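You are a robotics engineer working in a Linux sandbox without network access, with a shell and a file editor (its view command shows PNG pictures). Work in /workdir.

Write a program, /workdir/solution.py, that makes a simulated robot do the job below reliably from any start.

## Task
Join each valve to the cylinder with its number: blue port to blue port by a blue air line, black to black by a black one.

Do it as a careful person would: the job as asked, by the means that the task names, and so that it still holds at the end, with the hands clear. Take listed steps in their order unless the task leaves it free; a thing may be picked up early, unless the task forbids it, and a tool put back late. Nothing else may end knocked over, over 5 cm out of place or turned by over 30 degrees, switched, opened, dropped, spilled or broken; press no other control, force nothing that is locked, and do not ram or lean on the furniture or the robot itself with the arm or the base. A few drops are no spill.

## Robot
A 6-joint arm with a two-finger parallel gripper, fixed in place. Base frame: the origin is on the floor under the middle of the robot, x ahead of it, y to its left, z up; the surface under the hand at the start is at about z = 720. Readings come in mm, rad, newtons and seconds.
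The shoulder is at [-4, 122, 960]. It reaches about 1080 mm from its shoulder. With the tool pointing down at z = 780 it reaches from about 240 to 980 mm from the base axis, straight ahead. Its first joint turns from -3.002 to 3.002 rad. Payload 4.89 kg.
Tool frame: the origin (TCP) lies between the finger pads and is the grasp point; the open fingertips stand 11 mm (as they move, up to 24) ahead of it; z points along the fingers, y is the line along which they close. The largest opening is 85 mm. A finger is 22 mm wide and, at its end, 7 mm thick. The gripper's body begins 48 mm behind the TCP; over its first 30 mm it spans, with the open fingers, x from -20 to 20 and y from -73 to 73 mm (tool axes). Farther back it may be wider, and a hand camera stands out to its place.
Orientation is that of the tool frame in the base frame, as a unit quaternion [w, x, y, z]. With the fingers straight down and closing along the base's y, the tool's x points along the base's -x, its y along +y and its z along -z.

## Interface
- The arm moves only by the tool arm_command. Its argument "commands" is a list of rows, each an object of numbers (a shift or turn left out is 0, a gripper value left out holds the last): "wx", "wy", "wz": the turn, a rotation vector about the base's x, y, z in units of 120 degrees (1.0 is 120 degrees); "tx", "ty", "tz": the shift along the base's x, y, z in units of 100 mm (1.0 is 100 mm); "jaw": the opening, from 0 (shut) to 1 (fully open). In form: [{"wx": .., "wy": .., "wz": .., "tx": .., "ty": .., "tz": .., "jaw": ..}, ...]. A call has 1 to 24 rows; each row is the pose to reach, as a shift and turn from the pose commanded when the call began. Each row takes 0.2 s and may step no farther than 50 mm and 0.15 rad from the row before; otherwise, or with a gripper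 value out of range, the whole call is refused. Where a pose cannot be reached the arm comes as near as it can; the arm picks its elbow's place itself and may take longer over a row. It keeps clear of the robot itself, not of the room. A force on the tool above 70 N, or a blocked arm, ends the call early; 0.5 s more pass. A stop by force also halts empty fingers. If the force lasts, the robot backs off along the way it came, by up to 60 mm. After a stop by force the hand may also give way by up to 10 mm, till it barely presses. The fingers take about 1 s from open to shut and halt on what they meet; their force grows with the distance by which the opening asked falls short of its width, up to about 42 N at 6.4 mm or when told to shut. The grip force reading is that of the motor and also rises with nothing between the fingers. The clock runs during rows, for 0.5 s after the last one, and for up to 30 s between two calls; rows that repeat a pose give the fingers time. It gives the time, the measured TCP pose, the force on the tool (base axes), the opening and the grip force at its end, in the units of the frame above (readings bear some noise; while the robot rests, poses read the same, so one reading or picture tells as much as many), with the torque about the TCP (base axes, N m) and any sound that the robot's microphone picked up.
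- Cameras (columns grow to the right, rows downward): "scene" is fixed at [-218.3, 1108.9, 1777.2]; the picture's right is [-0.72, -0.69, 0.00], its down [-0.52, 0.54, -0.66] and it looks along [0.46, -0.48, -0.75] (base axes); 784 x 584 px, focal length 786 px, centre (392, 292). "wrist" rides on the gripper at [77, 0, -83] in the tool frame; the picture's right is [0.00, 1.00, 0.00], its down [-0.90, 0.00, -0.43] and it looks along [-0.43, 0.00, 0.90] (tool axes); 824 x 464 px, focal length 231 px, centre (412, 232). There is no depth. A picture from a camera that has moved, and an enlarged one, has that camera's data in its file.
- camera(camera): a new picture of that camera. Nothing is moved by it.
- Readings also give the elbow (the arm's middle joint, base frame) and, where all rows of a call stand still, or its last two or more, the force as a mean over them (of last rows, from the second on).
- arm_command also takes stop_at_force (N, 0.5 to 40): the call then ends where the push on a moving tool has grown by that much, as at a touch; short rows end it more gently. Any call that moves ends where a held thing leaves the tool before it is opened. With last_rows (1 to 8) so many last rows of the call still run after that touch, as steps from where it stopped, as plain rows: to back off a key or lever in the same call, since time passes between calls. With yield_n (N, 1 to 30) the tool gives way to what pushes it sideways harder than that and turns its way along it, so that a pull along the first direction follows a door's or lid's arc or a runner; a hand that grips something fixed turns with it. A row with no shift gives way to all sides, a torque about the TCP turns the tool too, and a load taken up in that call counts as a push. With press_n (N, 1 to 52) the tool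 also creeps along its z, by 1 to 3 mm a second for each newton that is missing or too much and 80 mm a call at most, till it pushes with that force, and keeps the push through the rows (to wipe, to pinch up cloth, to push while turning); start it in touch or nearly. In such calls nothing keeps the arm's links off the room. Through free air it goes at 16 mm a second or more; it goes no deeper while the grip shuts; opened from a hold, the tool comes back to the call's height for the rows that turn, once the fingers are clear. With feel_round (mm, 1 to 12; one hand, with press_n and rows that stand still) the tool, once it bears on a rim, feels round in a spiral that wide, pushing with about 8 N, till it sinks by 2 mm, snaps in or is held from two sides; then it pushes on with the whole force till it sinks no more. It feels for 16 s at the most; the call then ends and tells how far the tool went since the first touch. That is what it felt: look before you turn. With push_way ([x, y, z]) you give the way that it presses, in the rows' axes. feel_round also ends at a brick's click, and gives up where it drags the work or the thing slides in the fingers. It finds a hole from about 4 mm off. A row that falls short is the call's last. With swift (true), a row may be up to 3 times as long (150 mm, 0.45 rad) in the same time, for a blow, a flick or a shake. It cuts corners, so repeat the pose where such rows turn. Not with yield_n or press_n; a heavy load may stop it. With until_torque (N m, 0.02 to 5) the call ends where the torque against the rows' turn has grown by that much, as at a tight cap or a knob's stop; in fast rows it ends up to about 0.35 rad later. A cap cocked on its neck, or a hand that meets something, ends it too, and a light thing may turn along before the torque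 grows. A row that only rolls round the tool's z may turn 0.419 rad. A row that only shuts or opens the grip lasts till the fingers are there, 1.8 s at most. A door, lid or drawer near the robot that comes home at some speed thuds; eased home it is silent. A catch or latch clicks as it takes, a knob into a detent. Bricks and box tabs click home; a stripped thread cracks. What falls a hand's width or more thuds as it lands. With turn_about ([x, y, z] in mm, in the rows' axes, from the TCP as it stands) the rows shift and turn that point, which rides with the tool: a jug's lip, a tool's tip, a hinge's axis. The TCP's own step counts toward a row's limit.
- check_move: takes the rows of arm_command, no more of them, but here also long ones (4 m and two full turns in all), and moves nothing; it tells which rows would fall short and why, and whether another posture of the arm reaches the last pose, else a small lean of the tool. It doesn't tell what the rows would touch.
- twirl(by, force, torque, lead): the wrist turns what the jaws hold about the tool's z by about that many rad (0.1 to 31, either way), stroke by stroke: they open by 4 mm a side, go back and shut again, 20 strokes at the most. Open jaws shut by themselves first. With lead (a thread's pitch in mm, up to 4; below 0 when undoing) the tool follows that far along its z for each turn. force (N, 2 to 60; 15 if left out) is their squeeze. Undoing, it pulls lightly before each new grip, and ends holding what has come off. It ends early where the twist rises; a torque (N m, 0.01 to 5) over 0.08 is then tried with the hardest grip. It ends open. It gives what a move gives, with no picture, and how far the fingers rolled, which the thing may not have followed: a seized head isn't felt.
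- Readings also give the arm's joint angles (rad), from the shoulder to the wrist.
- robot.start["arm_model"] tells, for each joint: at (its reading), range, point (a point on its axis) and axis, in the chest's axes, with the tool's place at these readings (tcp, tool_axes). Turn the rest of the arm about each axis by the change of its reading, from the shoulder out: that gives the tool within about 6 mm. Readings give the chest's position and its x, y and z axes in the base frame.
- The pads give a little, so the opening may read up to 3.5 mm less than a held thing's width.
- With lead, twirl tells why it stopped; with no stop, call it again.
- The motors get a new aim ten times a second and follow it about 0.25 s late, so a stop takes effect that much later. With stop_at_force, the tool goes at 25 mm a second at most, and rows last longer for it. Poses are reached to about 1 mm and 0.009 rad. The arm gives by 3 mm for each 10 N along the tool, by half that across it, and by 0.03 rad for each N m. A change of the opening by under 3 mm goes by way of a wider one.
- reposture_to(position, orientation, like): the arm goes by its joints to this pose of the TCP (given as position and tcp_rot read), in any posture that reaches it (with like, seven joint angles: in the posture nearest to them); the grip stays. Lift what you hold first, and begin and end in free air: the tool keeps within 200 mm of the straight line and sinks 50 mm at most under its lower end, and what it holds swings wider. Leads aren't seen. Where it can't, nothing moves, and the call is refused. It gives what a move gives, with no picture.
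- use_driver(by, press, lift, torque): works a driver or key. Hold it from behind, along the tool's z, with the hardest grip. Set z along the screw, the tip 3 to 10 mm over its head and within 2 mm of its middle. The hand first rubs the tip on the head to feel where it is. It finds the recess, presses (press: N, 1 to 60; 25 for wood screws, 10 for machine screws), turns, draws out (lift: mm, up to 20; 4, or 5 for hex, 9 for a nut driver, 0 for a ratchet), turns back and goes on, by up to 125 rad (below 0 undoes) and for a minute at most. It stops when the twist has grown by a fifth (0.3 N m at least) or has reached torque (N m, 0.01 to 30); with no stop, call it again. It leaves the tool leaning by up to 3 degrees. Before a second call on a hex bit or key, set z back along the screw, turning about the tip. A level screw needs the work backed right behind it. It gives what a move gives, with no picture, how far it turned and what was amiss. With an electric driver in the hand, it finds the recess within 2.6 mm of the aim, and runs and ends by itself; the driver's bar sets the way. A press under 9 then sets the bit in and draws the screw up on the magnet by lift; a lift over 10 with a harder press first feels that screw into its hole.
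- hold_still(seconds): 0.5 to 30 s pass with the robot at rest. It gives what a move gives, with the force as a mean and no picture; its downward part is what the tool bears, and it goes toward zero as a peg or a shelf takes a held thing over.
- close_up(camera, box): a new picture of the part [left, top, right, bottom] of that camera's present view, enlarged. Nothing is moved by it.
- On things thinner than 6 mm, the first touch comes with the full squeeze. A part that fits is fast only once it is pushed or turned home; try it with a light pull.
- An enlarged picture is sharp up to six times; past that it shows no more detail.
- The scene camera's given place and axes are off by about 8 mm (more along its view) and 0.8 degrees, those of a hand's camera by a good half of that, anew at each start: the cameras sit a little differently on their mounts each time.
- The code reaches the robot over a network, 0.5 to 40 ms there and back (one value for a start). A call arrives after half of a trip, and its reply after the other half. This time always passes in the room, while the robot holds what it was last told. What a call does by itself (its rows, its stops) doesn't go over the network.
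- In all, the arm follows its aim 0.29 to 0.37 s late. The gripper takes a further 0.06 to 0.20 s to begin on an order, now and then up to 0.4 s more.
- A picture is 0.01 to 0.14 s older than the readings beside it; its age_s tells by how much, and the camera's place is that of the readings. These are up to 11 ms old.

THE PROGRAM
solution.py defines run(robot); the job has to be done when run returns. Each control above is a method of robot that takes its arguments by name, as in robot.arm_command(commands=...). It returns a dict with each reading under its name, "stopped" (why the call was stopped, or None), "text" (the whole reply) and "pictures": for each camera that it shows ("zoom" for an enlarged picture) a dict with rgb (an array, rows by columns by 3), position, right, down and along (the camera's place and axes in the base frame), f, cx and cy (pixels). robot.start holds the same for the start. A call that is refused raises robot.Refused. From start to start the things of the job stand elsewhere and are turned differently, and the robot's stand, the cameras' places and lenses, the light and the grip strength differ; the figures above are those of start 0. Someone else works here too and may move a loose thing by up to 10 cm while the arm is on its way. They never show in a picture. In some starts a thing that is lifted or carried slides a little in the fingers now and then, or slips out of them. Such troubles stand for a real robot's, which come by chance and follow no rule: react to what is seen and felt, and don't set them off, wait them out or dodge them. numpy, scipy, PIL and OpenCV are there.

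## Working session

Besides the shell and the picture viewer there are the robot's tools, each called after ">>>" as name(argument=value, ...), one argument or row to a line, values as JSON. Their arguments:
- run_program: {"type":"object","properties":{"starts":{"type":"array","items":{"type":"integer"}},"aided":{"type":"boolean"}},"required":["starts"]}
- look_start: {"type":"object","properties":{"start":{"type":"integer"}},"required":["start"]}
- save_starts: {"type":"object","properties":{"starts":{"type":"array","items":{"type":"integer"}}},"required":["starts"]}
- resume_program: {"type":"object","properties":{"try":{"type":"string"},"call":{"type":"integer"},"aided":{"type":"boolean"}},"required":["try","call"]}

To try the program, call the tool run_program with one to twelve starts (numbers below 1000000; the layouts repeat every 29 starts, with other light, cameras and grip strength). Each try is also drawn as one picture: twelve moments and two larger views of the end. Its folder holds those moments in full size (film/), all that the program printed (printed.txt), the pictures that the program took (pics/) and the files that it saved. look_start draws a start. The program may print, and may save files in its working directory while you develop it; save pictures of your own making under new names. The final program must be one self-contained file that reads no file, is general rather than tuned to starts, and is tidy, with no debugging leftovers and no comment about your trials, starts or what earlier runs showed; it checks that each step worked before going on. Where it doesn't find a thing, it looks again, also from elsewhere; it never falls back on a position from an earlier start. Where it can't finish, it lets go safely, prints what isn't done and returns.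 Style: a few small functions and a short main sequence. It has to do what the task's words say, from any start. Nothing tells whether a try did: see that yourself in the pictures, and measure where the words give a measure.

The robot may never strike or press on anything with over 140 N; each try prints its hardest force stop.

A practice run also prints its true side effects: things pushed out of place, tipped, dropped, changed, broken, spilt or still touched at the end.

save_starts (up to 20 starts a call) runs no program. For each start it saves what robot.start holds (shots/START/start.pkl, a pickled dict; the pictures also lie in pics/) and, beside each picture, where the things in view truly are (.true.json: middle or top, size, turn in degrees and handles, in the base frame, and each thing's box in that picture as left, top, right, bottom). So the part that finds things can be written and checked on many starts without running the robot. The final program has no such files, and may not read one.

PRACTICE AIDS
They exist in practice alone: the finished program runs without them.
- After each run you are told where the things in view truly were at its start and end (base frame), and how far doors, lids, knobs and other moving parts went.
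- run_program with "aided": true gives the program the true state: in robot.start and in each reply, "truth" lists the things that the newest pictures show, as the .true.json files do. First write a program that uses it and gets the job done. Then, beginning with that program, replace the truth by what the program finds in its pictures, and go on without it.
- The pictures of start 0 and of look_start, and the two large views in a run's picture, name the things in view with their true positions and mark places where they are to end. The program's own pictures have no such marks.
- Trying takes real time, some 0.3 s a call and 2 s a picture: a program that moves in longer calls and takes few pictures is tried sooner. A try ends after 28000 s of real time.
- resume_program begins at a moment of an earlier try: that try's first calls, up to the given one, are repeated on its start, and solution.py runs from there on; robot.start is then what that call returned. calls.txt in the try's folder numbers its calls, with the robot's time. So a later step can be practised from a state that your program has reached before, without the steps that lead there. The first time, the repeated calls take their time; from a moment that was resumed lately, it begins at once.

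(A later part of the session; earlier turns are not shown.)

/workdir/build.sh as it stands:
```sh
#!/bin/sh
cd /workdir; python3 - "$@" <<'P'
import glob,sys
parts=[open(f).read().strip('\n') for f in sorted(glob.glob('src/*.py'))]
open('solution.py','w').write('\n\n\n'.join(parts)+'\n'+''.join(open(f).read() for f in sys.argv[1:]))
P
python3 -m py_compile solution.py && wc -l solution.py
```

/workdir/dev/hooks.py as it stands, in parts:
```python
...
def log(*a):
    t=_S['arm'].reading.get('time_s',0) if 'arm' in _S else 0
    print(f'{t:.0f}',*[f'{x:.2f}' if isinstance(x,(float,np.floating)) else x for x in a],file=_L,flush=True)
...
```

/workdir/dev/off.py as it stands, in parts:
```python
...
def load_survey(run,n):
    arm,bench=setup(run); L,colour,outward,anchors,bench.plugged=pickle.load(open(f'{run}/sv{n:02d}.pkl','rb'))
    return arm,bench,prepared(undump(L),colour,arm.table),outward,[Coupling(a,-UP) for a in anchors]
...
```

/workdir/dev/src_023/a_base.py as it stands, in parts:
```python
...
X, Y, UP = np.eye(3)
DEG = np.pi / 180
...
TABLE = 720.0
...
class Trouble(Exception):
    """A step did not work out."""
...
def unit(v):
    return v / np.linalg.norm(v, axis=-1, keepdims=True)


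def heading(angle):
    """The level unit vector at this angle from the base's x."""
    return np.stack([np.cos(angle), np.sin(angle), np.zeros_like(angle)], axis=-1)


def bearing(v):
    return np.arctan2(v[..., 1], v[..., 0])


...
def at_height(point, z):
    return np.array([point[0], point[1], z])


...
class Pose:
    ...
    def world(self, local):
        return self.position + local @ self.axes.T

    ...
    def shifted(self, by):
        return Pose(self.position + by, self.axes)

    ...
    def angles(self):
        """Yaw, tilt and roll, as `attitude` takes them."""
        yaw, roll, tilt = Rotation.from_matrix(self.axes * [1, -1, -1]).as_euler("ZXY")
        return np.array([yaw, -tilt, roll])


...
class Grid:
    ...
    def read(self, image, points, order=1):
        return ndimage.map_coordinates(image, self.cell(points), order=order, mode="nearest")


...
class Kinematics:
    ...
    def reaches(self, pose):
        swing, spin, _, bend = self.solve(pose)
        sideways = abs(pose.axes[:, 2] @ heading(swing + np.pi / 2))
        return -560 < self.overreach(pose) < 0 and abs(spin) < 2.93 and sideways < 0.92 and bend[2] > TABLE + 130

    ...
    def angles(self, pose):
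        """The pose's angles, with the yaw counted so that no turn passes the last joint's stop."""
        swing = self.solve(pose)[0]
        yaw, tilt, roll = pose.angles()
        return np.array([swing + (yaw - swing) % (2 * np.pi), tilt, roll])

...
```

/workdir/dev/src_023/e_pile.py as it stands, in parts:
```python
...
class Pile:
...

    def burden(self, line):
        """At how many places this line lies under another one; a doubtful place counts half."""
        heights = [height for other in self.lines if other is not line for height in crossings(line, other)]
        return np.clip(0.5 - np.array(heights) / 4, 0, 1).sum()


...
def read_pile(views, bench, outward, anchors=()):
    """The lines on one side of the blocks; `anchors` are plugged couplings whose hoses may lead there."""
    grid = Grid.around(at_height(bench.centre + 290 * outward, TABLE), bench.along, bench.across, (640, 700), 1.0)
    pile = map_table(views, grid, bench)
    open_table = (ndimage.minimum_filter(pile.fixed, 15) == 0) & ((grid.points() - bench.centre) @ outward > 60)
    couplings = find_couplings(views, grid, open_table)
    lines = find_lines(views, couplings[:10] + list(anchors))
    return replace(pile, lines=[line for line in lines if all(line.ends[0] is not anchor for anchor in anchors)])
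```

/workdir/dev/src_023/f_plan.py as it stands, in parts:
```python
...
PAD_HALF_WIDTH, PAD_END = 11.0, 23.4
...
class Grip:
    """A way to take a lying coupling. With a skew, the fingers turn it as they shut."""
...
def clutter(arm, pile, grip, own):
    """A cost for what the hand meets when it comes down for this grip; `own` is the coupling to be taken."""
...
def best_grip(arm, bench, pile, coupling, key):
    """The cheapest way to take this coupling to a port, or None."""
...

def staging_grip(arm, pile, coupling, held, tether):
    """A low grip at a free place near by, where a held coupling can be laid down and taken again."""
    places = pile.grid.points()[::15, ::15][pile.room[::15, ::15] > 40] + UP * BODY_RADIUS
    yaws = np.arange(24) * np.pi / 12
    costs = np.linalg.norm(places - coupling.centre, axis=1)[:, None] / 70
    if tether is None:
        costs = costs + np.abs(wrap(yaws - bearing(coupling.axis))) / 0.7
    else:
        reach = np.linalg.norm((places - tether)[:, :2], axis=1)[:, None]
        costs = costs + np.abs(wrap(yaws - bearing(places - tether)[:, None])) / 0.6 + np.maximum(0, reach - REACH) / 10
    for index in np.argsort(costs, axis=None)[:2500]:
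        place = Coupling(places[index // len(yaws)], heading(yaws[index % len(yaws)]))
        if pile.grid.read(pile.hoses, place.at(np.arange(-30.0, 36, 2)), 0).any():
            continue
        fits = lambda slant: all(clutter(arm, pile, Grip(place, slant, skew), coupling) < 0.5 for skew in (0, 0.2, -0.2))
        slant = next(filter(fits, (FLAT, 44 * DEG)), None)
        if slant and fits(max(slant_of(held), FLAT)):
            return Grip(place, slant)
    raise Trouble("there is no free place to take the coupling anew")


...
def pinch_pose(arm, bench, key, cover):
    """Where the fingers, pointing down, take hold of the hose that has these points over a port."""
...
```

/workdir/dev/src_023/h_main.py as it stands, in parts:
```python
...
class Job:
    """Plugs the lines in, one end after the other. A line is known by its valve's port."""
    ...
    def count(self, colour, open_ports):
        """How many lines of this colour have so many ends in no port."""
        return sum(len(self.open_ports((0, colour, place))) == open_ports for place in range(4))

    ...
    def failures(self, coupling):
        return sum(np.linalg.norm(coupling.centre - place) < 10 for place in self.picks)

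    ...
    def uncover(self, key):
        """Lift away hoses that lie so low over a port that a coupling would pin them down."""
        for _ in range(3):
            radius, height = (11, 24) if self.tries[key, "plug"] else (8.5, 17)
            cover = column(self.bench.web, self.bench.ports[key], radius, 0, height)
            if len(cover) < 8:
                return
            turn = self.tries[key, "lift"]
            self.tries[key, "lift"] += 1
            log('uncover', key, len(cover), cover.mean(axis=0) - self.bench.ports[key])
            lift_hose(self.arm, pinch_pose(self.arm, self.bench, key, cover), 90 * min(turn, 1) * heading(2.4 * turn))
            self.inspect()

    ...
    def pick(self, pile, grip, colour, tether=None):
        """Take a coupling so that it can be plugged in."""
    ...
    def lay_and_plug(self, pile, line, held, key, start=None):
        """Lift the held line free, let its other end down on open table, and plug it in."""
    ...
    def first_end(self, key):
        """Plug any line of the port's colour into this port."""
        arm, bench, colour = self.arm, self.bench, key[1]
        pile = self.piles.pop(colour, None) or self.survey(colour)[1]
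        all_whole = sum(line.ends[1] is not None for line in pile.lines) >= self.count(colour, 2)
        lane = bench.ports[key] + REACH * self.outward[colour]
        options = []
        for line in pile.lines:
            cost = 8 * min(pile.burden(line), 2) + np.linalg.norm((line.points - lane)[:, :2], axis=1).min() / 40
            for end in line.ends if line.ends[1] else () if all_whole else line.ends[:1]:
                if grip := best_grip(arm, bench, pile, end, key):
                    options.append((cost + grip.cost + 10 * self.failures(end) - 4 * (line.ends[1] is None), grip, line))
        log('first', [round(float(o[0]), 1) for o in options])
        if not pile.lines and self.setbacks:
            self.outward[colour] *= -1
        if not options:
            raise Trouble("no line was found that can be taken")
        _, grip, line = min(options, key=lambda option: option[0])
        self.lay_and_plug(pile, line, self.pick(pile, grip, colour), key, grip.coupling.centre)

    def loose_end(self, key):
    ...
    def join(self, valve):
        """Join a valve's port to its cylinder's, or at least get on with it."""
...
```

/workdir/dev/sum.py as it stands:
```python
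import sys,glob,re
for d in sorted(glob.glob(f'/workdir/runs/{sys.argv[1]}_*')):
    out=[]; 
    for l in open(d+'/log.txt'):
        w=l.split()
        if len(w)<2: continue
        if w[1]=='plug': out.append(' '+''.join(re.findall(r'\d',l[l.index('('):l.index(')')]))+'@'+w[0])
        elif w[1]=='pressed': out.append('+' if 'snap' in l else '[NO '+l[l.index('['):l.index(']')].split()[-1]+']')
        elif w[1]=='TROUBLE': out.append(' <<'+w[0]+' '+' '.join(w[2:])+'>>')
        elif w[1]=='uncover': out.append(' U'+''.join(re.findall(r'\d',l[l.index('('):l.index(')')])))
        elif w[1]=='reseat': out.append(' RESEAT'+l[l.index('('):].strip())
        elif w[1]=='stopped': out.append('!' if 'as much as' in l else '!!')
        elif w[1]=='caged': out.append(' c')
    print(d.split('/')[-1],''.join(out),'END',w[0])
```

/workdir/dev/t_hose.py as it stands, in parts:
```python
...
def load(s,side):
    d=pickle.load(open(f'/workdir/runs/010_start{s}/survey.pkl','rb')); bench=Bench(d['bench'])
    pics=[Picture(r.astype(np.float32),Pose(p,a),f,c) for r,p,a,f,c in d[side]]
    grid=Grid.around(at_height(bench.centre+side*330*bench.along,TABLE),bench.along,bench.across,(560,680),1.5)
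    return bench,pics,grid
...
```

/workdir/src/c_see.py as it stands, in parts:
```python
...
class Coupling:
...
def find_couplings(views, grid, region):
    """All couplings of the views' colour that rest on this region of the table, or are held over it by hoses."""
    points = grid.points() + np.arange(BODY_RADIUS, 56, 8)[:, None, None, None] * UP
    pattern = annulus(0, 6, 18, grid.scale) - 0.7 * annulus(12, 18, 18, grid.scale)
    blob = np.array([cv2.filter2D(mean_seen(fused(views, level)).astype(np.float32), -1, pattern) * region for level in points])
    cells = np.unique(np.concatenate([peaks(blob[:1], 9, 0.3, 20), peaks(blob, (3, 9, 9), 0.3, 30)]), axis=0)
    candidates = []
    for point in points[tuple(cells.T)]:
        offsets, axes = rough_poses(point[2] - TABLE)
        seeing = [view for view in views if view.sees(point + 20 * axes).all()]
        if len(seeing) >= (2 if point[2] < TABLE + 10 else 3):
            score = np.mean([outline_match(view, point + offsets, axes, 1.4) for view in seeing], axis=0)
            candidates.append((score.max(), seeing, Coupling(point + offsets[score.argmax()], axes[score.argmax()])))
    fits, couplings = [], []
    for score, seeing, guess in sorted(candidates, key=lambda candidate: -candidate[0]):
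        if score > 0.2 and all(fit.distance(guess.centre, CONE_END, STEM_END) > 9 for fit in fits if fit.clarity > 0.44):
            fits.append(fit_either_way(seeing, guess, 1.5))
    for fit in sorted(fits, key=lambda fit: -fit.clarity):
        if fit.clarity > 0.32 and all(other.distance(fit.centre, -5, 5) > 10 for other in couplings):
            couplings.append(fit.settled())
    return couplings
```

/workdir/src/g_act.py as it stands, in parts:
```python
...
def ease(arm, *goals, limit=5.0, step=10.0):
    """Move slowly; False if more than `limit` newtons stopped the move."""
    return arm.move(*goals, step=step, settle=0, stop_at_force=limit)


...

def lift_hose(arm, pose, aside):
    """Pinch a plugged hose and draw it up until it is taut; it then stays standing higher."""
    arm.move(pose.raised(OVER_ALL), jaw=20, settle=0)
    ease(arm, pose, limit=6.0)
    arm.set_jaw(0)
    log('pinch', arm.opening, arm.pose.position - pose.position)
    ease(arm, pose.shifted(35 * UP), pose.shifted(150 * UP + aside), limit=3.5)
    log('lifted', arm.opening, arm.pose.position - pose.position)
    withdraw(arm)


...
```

```bash
cd /workdir && sed -i 's/fit.clarity > 0.32 and all/fit.clarity > 0.34 and all/' src/c_see.py; awk '$1>=430 && $1<=650' runs/023_start35/log.txt | grep -vE "hold|approach" | cut -c1-150; awk '$1>=400 && $1<=640' runs/023_start31/log.txt | cut -c1-150; R=runs/023_start35; python3 dev/mont.py 3 530 $R/sv03.jpg $R/sv04.jpg $R/sc05.jpg runs/023_start31/sv0[234].jpg
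```

```text
461 plug (0, 1, 1) 10 [-3.6 13.5]
485 pressed [-0.5 -0.3 -0.5] snap  it sank and bears again, or is h [-1.  -0.8  7.3]
496 scene 5
507 survey 3 5s black (0.59,0.61 0.81/0.61 b0.0) (0.60,- 0.53/0.00 b0.9) (0.35,- 0.56/0.00 b0.6) (0.32,- 0.44/0.00 b5.0)
507 second [  32.8 -171.9] 0.86 2.71
527 grip 13.50 [ 0.5 -0.4  0.1]
529 rest [  10. -274.]
565 plug (0, 1, 1) 20 [-3.6 13.5]
589 pressed [ 0.1  0.  -0.9] snap  it sank and bears again, or is h [-1.   0.2  7.5]
600 scene 6
612 survey 4 5s black (0.58,0.59 0.81/0.61 b0.0) (0.61,- 0.54/0.00 b1.0) (0.34,- 0.50/0.00 b0.0)
612 second [  38.5 -171.3] 1.00 1.51
612 take 48 0 24.00 True 1.51
625 hover 0.71 0.43
630 grip 13.20 [-0.1 -0.1  0.1]
644 plug (1, 1, 3) 40 [27.   7.2]
412 web 2 5 2658 {'113': 16}
412 standing (1, 1, 3) 22 0.28 5.50
412 uncover (1, 1, 3) 12 [-6.4 -0.9 13.7]
430 pinch 2.60 [-1.   0.6  0.1]
435 stopped stopped in row 12: the force on the tool changed by as much as was asked; the commanded po [ 1.3 -1.5 -0.9] [388.6 704.4 893.3]
435 lifted 2.60 [ 1.9 -1.1 98.7]
457 web 3 5 2909 {}
457 first [1.8, 1.8, 4.5, 4.3]
457 take 32 0 24.00 True 0.00
469 hover 0.73 1.44
475 grip 13.70 [0.1 0.2 0.1]
475 rest [  58. -282.]
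477 stopped stopped in row 4: the held thing left the tool; the commanded pose is now the measured one [ 1.  -0.5  1.1] [570.4 466.3 790.9]
477 TROUBLE the coupling slipped out of the fingers
506 web 4 5 2808 {}
523 survey 3 5s black (0.45,0.44 0.73/0.53 b0.0) (0.45,0.45 0.63/0.43 b0.0)
523 first [4.3, 4.5, 11.9, 1.8]
523 take 32 0 24.00 True 0.00
532 hover 0.71 0.59
538 grip 13.50 [0.  0.  0.1]
538 rest [ 106. -274.]
544 stopped stopped in row 10: the held thing left the tool; the commanded pose is now the measured on [-0.4  0.6 -0.5] [544.6 425.4 865.3]
544 TROUBLE the coupling slipped out of the fingers
569 web 5 5 2873 {}
586 survey 4 5s black (0.47,0.44 0.65/0.45 b0.0) (0.57,0.55 0.66/0.46 b0.0)
586 first [4.3, 4.5, 11.8, 1.6]
586 take 40 0 24.00 True 0.38
595 hover 0.73 1.42
601 grip 13.40 [-0.1  0.1  0.1]
601 rest [  10. -274.]
629 approach 0.51 0.00 0.00 wind 58
629 plug (0, 1, 1) -20 [0. 0.]
```

View /workdir/dev/v.png

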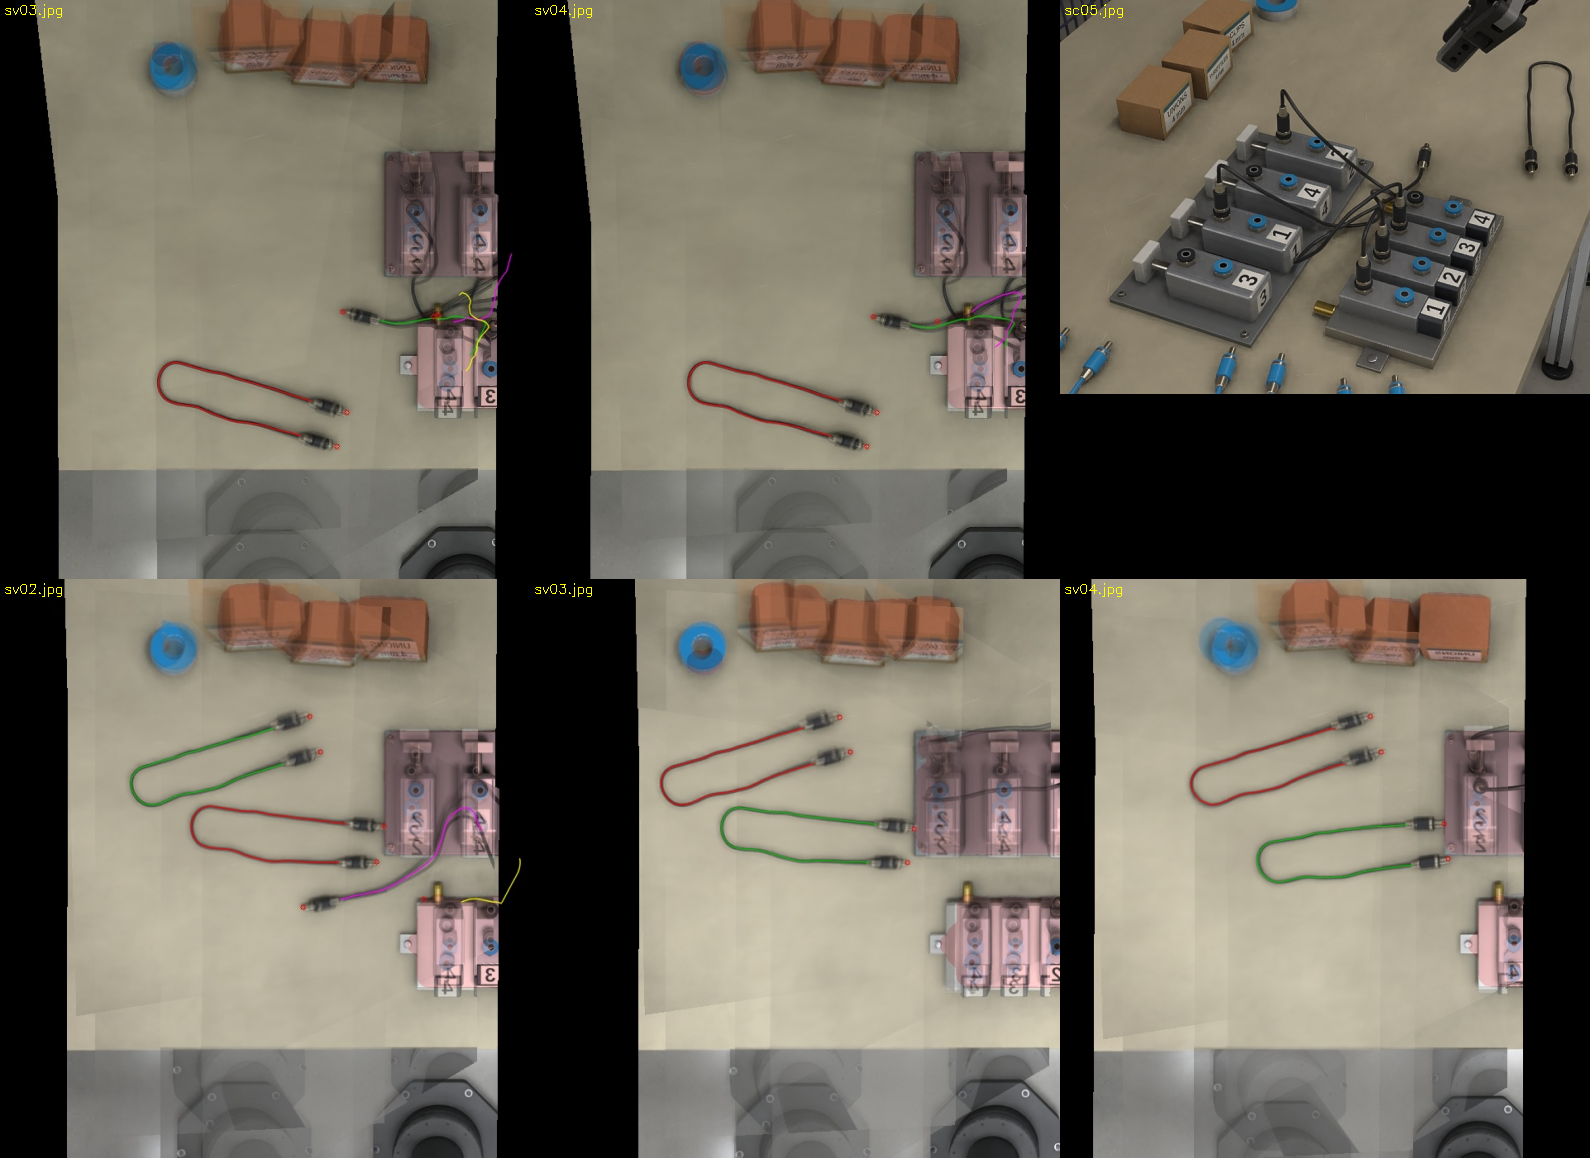

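```bash
cd /workdir && python3 - <<'P'
import glob,re
best=[];other=[];whole=[]
for f in glob.glob('runs/02[23]_*/log.txt'):
    for l in open(f):
        if ' survey ' in l:
            s=sorted([float(x) for x in re.findall(r'\((0\.\d+),- ',l)],reverse=True)
            whole+=[float(x) for p in re.findall(r'\((0\.\d+),(0\.\d+) ',l) for x in p if float(x)>0]
            best+=s[:1]; other+=s[1:]
import numpy as np
print(sorted(best)[:25],len(best)); print(sorted(other)); print(sorted(whole)[:20],len(whole))
P
grep -h hover runs/02[23]_*/log.txt | awk '{print $3}' | sort -n | head -12 | tr '\n' ' '; echo; grep -h " hold" runs/02[23]_*/log.txt | awk '{print $3}' | sort -n | head -30 | tr '\n' ' '; echo; grep -h "wind" runs/023_*/log.txt | awk '{print $NF}' | sort -n | tr '\n' ' '
```

```text
[0.33, 0.35, 0.36, 0.37, 0.37, 0.37, 0.38, 0.39, 0.39, 0.39, 0.4, 0.4, 0.4, 0.41, 0.41, 0.41, 0.41, 0.41, 0.42, 0.42, 0.42, 0.42, 0.42, 0.42, 0.43] 108
[0.32, 0.32, 0.32, 0.32, 0.33, 0.33, 0.33, 0.34, 0.34, 0.34, 0.34, 0.35, 0.35, 0.35, 0.5, 0.51]
[0.35, 0.36, 0.38, 0.4, 0.4, 0.4, 0.41, 0.41, 0.41, 0.41, 0.41, 0.41, 0.41, 0.41, 0.41, 0.41, 0.41, 0.42, 0.42, 0.42] 595
0.21 0.52 0.52 0.61 0.62 0.62 0.63 0.63 0.64 0.64 0.64 0.65 
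0.24 0.25 0.27 0.28 0.28 0.28 0.30 0.30 0.32 0.32 0.32 0.32 0.33 0.33 0.34 0.34 0.36 0.36 0.36 0.37 0.37 0.37 0.37 0.37 0.37 0.38 0.38 0.38 0.39 0.39 
-177 -151 -121 -117 -117 -111 -107 -101 -101 -101 -97 -91 -91 -91 -89 -89 -89 -89 -87 -79 -79 -79 -79 -79 -77 -77 -73 -73 -71 -71 -69 -69 -69 -69 -69 -69 -69 -69 -69 -69 -69 -63 -63 -63 -61 -61 -61 -59 -59 -59 -59 -53 -53 -53 -51 -49 -49 -41 -29 -9 -9 -6 -5 -4 -3 -3 -3 -3 -1 0 3 3 4 4 4 4 4 4 4 43 53 53 58 59 69 69 69 69 69 69 69 69 69 69 69 69 69 69 71 73 75 76 79 79 80 81 83 89 91 97 98 99 99 99 99 100 101 101 101 103 103 103 107 109 109 111 117 119 119 131 131 141 149 197 199 199 209 217 227 227 227 247 
```

```bash
cd /workdir && grep -E " survey .*\(0\.3[3-9],- " runs/02[23]_*/log.txt | grep -vE "\(0\.[4-6][0-9],- " | cut -c6-190; python3 - <<'P'
import glob,re
for f in sorted(glob.glob('runs/023_*/log.txt')):
    L=open(f).read().split('\n')
    for i,l in enumerate(L):
        if 'wind' in l and abs(int(l.split()[-1]))>135:
            nxt=next((x for x in L[i+1:] if 'pressed' in x or 'approach' in x or 'TROUBLE' in x),'')
            print(f[9:16],l,'|',L[i+1],'|',nxt[:40])
P
```

```text
022_start7/log.txt:1267 survey 9 9s blue (0.45,0.43 0.87/0.67 b0.0) (0.42,0.41 0.86/0.66 b0.0) (0.43,0.41 0.85/0.65 b0.0) (0.39,- 0.78/0.00 b0.0)
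022_start9/log.txt:515 survey 3 5s black (0.44,0.43 0.81/0.61 b0.0) (0.38,- 0.69/0.00 b0.0)
022_start9/log.txt:1798 survey 14 5s blue (0.48,0.48 0.88/0.68 b0.0) (0.37,- 0.83/0.00 b0.0)
022_start9/log.txt:2124 survey 15 3s blue (0.36,- 0.80/0.00 b0.0)
022_start9/log.txt:2432 survey 16 4s blue (0.39,- 0.43/0.00 b0.0)
023_start31/log.txt:1266 survey 9 7s blue (0.46,0.45 0.86/0.66 b0.0) (0.43,0.40 0.85/0.65 b0.0) (0.39,- 0.79/0.00 b0.0)
023_start35/log.txt:65 survey 0 9s black (0.65,0.62 0.72/0.52 b1.0) (0.63,0.62 0.87/0.67 b0.0) (0.61,0.60 0.78/0.58 b1.0) (0.58,0.61 0.84/0.64 b0.0) (0.35,- 0.59/0.00 b0.0)
023_start40/log.txt:62 survey 0 8s black (0.49,0.46 0.80/0.60 b0.0) (0.55,0.53 0.65/0.45 b0.0) (0.45,0.45 0.76/0.56 b0.0) (0.43,0.45 0.73/0.48 b3.0) (0.33,- 0.49/0.00 b0.0)
023_start40/log.txt:1064 survey 7 7s blue (0.50,0.48 0.78/0.44 b3.0) (0.47,0.41 0.82/0.44 b0.0) (0.37,- 0.80/0.00 b0.0)
023_start45/log.txt:917 survey 6 9s blue (0.54,0.57 0.87/0.66 b1.0) (0.48,0.48 0.87/0.67 b0.0) (0.52,0.52 0.88/0.67 b0.0) (0.37,- 0.51/0.00 b0.0)
start30 1587 approach 12.42 0.00 0.00 wind 227 | 1587 plug (1, 0, 0) 10 [ -3.6 -13.5] | 1611 pressed [ 0.1 -0.9  0. ] snap  it s
start31 1040 approach 3.33 0.00 0.00 wind 149 | 1040 plug (0, 1, 0) 60 [0. 0.] | 1066 pressed [-1.1 -0.2 -0.2] snap  it s
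start33 1125 approach 10.67 0.00 0.00 wind 199 | 1125 plug (1, 0, 1) 30 [-43.5  11.7] | 1151 pressed [ 0.2 -1.1  4.5] None  it s
start33 1158 approach 12.69 0.50 0.50 wind 209 | 1158 plug (1, 0, 1) 40 [0. 0.] | 1174 pressed [-0.8 -1.   3.9] None  it s
start33 1181 approach 15.87 4.50 2.30 wind 199 | 1181 plug (1, 0, 1) 30 [-67.6 -18.1] | 1199 pressed [ 0.5 -0.3 -0. ] snap  it s
start33 1548 approach 11.18 0.00 0.00 wind 217 | 1548 plug (1, 0, 0) 0 [-9.9 -9.9] | 1584 pressed [ 0.7 -0.3 -1.1] snap  it s
start35 644 approach 5.25 0.00 0.00 wind -177 | 644 plug (1, 1, 3) 40 [27.   7.2] | 664 pressed [-0.6 -0.  -0.4] snap  it sa
start35 1508 approach 14.65 18.40 1.10 wind 197 | 1508 plug (1, 0, 0) -20 [-67.6 -18.1] | 1518 approach 16.46 18.50 1.20 wind 247
start35 1518 approach 16.46 18.50 1.20 wind 247 | 1518 plug (1, 0, 0) 30 [-7.2 27. ] | 1535 pressed [-0.5 -0.3 -0.5] snap  it s
start37 1184 approach 8.04 3.00 0.80 wind 141 | 1184 plug (1, 0, 2) -50 [-31.8  31.8] | 1201 pressed [-0.1 -0.3  0.3] snap  it s
start37 1520 approach 16.54 13.30 1.10 wind 227 | 1520 plug (1, 0, 0) 10 [-7.2 27. ] | 1544 pressed [ 0.4  0.4 -0.1] snap  it s
start40 1496 approach 10.52 0.00 0.00 wind 227 | 1496 plug (1, 0, 0) 10 [0. 0.] | 1518 pressed [-0.3 -0.6 -1. ] snap  it s
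start45 761 approach 5.09 3.20 1.00 wind -151 | 761 plug (1, 1, 1) 40 [-11.6  43.5] | 778 pressed [-0.4 -0.8 -0.1] snap  it sa
```

```bash
cd /workdir && python3 - <<'P'
def sub(f,a,b):
    s=open(f).read(); assert s.count(a)==1,(f,a,s.count(a)); open(f,'w').write(s.replace(a,b))
sub('src/c_see.py','fit.clarity > 0.34 and all','fit.clarity > 0.31 and all')
sub('src/e_pile.py','''    couplings = find_couplings(views, grid, open_table)
''','''    couplings = [coupling for coupling in find_couplings(views, grid, open_table)
                 if coupling.clarity > 0.38 or pile.room_at(coupling.centre) > 22]
''')
sub('src/e_pile.py','''    def burden(self, line):''','''    def room_at(self, points):
        """The least room that any of these points has."""
        return self.grid.read(self.room, np.reshape(points, (-1, 3))).min()

    def burden(self, line):''')
sub('src/f_plan.py','''def staging_grip(''','''def hose_pull(arm, pile):
    """Where to pinch a hose on the table, and the shift that draws its couplings into the open."""
    shifts = [length * heading(way * DEG) for length in (110, 190) for way in range(0, 360, 20)]
    options = []
    for line in pile.lines:
        ends = np.array([end.centre for end in line.ends if end is not None])
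        for (point, ahead), turn in itertools.product(zip(line.hose[6:-6:4], line.hose[7::4]), (0, np.pi)):
            grip = Grip(Coupling(at_height(point, TABLE + 5.6), heading(bearing(ahead - point) + turn)), 90 * DEG, gap=20)
            cost = 4 * clutter(arm, pile, grip, None) + 20 * pile.burden(line) + 10 * max(0.0, point[2] - TABLE - 5)
            options += [(cost - min(pile.room_at([point + shift, *ends + shift]), 110) + np.linalg.norm(shift) / 20, grip.pose, shift)
                        for shift in shifts if cost < 200 and (unit(point - ends) @ unit(shift) > 0.4).all()]
    for _, pose, shift in sorted(options, key=lambda option: option[0]):
        if arm.kinematics.reaches(pose.shifted(shift)):
            return pose, shift
    raise Trouble("no line was found that can be taken")


def staging_grip(''')
sub('src/g_act.py','''def lift_hose(arm, pose, aside):
    """Pinch a plugged hose and draw it up until it is taut; it then stays standing higher."""''','''def pull_hose(arm, pose, *shifts):
    """Pinch a hose and draw it through these shifts, or until it is taut."""''')
sub('src/g_act.py','ease(arm, pose.shifted(35 * UP), pose.shifted(150 * UP + aside), limit=3.5)','ease(arm, *map(pose.shifted, shifts), limit=3.5)')
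f='src/h_main.py'
sub(f,'''            lift_hose(self.arm, pinch_pose(self.arm, self.bench, key, cover), 90 * min(turn, 1) * heading(2.4 * turn))
''','''            aside = 90 * min(turn, 1) * heading(2.4 * turn)
            pull_hose(self.arm, pinch_pose(self.arm, self.bench, key, cover), 35 * UP, 150 * UP + aside)
''')
sub(f,'''        """Plug any line of the port's colour into this port."""''','''        """Plug any line of the port's colour into this port. If none lies well for that, draw one into the open."""''')
sub(f,'''                    options.append((cost + grip.cost + 10 * self.failures(end) - 4 * (line.ends[1] is None), grip, line))
''','''                    trouble = grip.cost + 10 * self.failures(end)
                    if trouble < 11 + 8 * self.tries[key, "draw"]:
                        options.append((cost + trouble - 4 * (line.ends[1] is None), grip, line))
''')
sub(f,'''        if not options:
            raise Trouble("no line was found that can be taken")
        _, grip, line = min(options, key=lambda option: option[0])
        self.lay_and_plug(pile, line, self.pick(pile, grip, colour), key, grip.coupling.centre)
''','''        if options:
            _, grip, line = min(options, key=lambda option: option[0])
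            self.lay_and_plug(pile, line, self.pick(pile, grip, colour), key, grip.coupling.centre)
        else:
            self.tries[key, "draw"] += 1
            pose, shift = hose_pull(arm, pile)
            log('draw', (pose.position - bench.centre) @ np.transpose([bench.across, bench.along]), shift @ np.transpose([bench.across, bench.along]))
            pull_hose(arm, pose, 35 * UP, 35 * UP + shift, 6 * UP + shift)
''')
P
python3 - <<'P'
exec(open('/workdir/dev/off.py').read())
for run,n in [('023_start41',6),('023_start41',7),('023_start41',9),('023_start31',4),('023_start35',3)]:
    arm,bench,V,outward,anchors=load_survey('/workdir/runs/'+run,n)
    pile=read_pile(V,bench,outward); t=time.time(); pose,shift=hose_pull(arm,pile); B=np.transpose([bench.across,bench.along,UP])
    print(run,n,[[round(e.clarity,2) for e in l.ends if e] for l in pile.lines],(pose.world(PAD_END*UP)-at_height(bench.centre,TABLE))@B,shift@B,pose.angles()/DEG,time.time()-t,[g and round(g.cost,1) for g in [best_grip(arm,bench,pile,c,(0,1,0)) for c in pile.couplings]])
P
grep -h " take" runs/02[23]_*/log.txt | awk '{print $NF}' | sort -n | tail -20 | tr '\n' ' '; ls shots/0 shots/0/pics; python3 -c "
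import json;d=json.load(open('/workdir/shots/0/pics/000_scene.true.json'));print(str(d)[:1500])"
```

```text
023_start41 6 [[np.float32(0.54), np.float32(0.52)]] [-176.67 -197.26    0.37] [ 108.96 -155.65    0.  ] [134.19  -0.     0.  ] 0.0663309097290039 [np.float64(14.4), None]
023_start41 7 [[np.float32(0.61)]] [-177.7  -193.44    0.37] [ 108.96 -155.65    0.  ] [-46.02   0.     0.  ] 0.05138444900512695 [None]
023_start41 9 [[np.float32(0.57), np.float32(0.54)]] [-160.67 -268.95    0.37] [ 63.08 -90.11   0.  ] [114.46  -0.     0.  ] 0.09109377861022949 [np.float64(17.3), np.float64(30.0)]
023_start31 4 [[np.float32(0.57), np.float32(0.55)], [np.float32(0.47), np.float32(0.44)]] [ -51.09 -219.03    0.37] [  28.55 -106.23    0.  ] [-45.74   0.     0.  ] 0.2341914176940918 [np.float64(0.5), np.float64(0.4), np.float64(0.0), np.float64(0.2)]
023_start35 3 [[np.float32(0.61), np.float32(0.59)], [np.float32(0.6)]] [ 164.49 -292.35    0.37] [-77.78 -77.78   0.  ] [-35.67   0.     0.  ] 0.11097908020019531 [np.float64(0.0), np.float64(0.0), np.float64(1.5)]
2.04 2.47 2.71 2.71 2.71 2.71 2.71 3.04 3.10 3.12 4.17 4.29 4.71 5.70 6.23 6.48 6.95 8.49 13.73 17.27 shots/0:
pics
start.pkl

shots/0/pics:
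000_scene.json
000_scene.png
000_scene.true.json
000_wrist.json
000_wrist.png
000_wrist.true.json
{'time_s': 0.0, 'things': [{'name': 'air line', 'centre': [224.0, 856.0, 723.0], 'corners': [[306.0, 800.0, 727.0], [183.0, 925.0, 722.0], [155.0, 904.0, 722.0], [273.0, 770.0, 727.0]], 'top_z': 727.0, 'box': [269, 459, 316, 584]}, {'name': 'hose coupling', 'centre': [287.0, 753.0, 727.0], 'size': [14.0, 14.0, 46.0], 'yaw': 44.0, 'tilt': 90, 'foot_top_z': [720.0, 734.0], 'box': [310, 432, 321, 460]}, {'name': 'hose coupling', 'centre': [320.0, 783.0, 727.0], 'size': [14.0, 14.0, 46.0], 'yaw': -143.0, 'tilt': 90, 'foot_top_z': [720.0, 734.0], 'box': [281, 432, 291, 460]}, {'name': 'air line', 'centre': [150.0, 779.0, 725.0], 'corners': [[202.0, 696.0, 727.0], [230.0, 722.0, 727.0], [104.0, 847.0, 722.0], [80.0, 826.0, 722.0]], 'top_z': 727.0, 'box': [348, 456, 388, 581]}, {'name': 'hose coupling', 'centre': [218.0, 681.0, 727.0], 'size': [14.0, 14.0, 46.0], 'yaw': 41.0, 'tilt': 90, 'foot_top_z': [719.0, 734.0], 'box': [377, 430, 387, 458]}, {'name': 'hose coupling', 'centre': [244.0, 705.0, 727.0], 'size': [14.0, 14.0, 46.0], 'yaw': 25.0, 'tilt': 90, 'foot_top_z': [720.0, 734.0], 'box': [353, 429, 364, 457]}, {'name': 'air line', 'centre': [219.0, 729.0, 723.0], 'corners': [[290.0, 661.0, 727.0], [315.0, 699.0, 727.0], [157.0, 782.0, 722.0], [139.0, 756.0, 722.0]], 'top_z': 727.0, 'box': [329, 408, 389, 520]}, {'name': 'hose coupling', 'centre': [309.0, 650.0, 727.0], 'size': [14.0, 14.0, 46.0], 'yaw': 60.0, 'tilt': 90, 'foot_top_z': [720.0, 734.0], 'box': [349, 384, 360, 409]
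```

```bash
cd /workdir && cat >> dev/hooks.py <<'P'
_work=Job.work
def _w(self):
    _work(self); b=self.bench; r=self.arm.robot
    if 'truth' in r.start:
        for cam in ('wrist','scene'):
            t=r.camera(camera=cam)['truth']; t=t['things'] if isinstance(t,dict) else t
            pickle.dump(t,open(f'truth_{cam}.pkl','wb'))
            def port(c):
                k=min(np.ndindex(2,2,4),key=lambda k:np.linalg.norm(b.ports[k]-c['centre']))
                return ''.join(map(str,k))+f"({np.linalg.norm((b.ports[k]-c['centre'])[:2]):.0f},{c['centre'][2]:.0f},{c.get('tilt')})"
            log('TRUTH',cam,*['|' if x['name']=='air line' else port(x) for x in t if x['name'] in('air line','hose coupling')])
Job.work=_w
P
sed -i "s/        elif w\[1\]=='caged'/        elif w[1]=='draw': out.append(' DRAW')\n        elif w[1]=='caged'/" dev/sum.py; ./build.sh dev/hooks.py
```

```text
1748 solution.py
```

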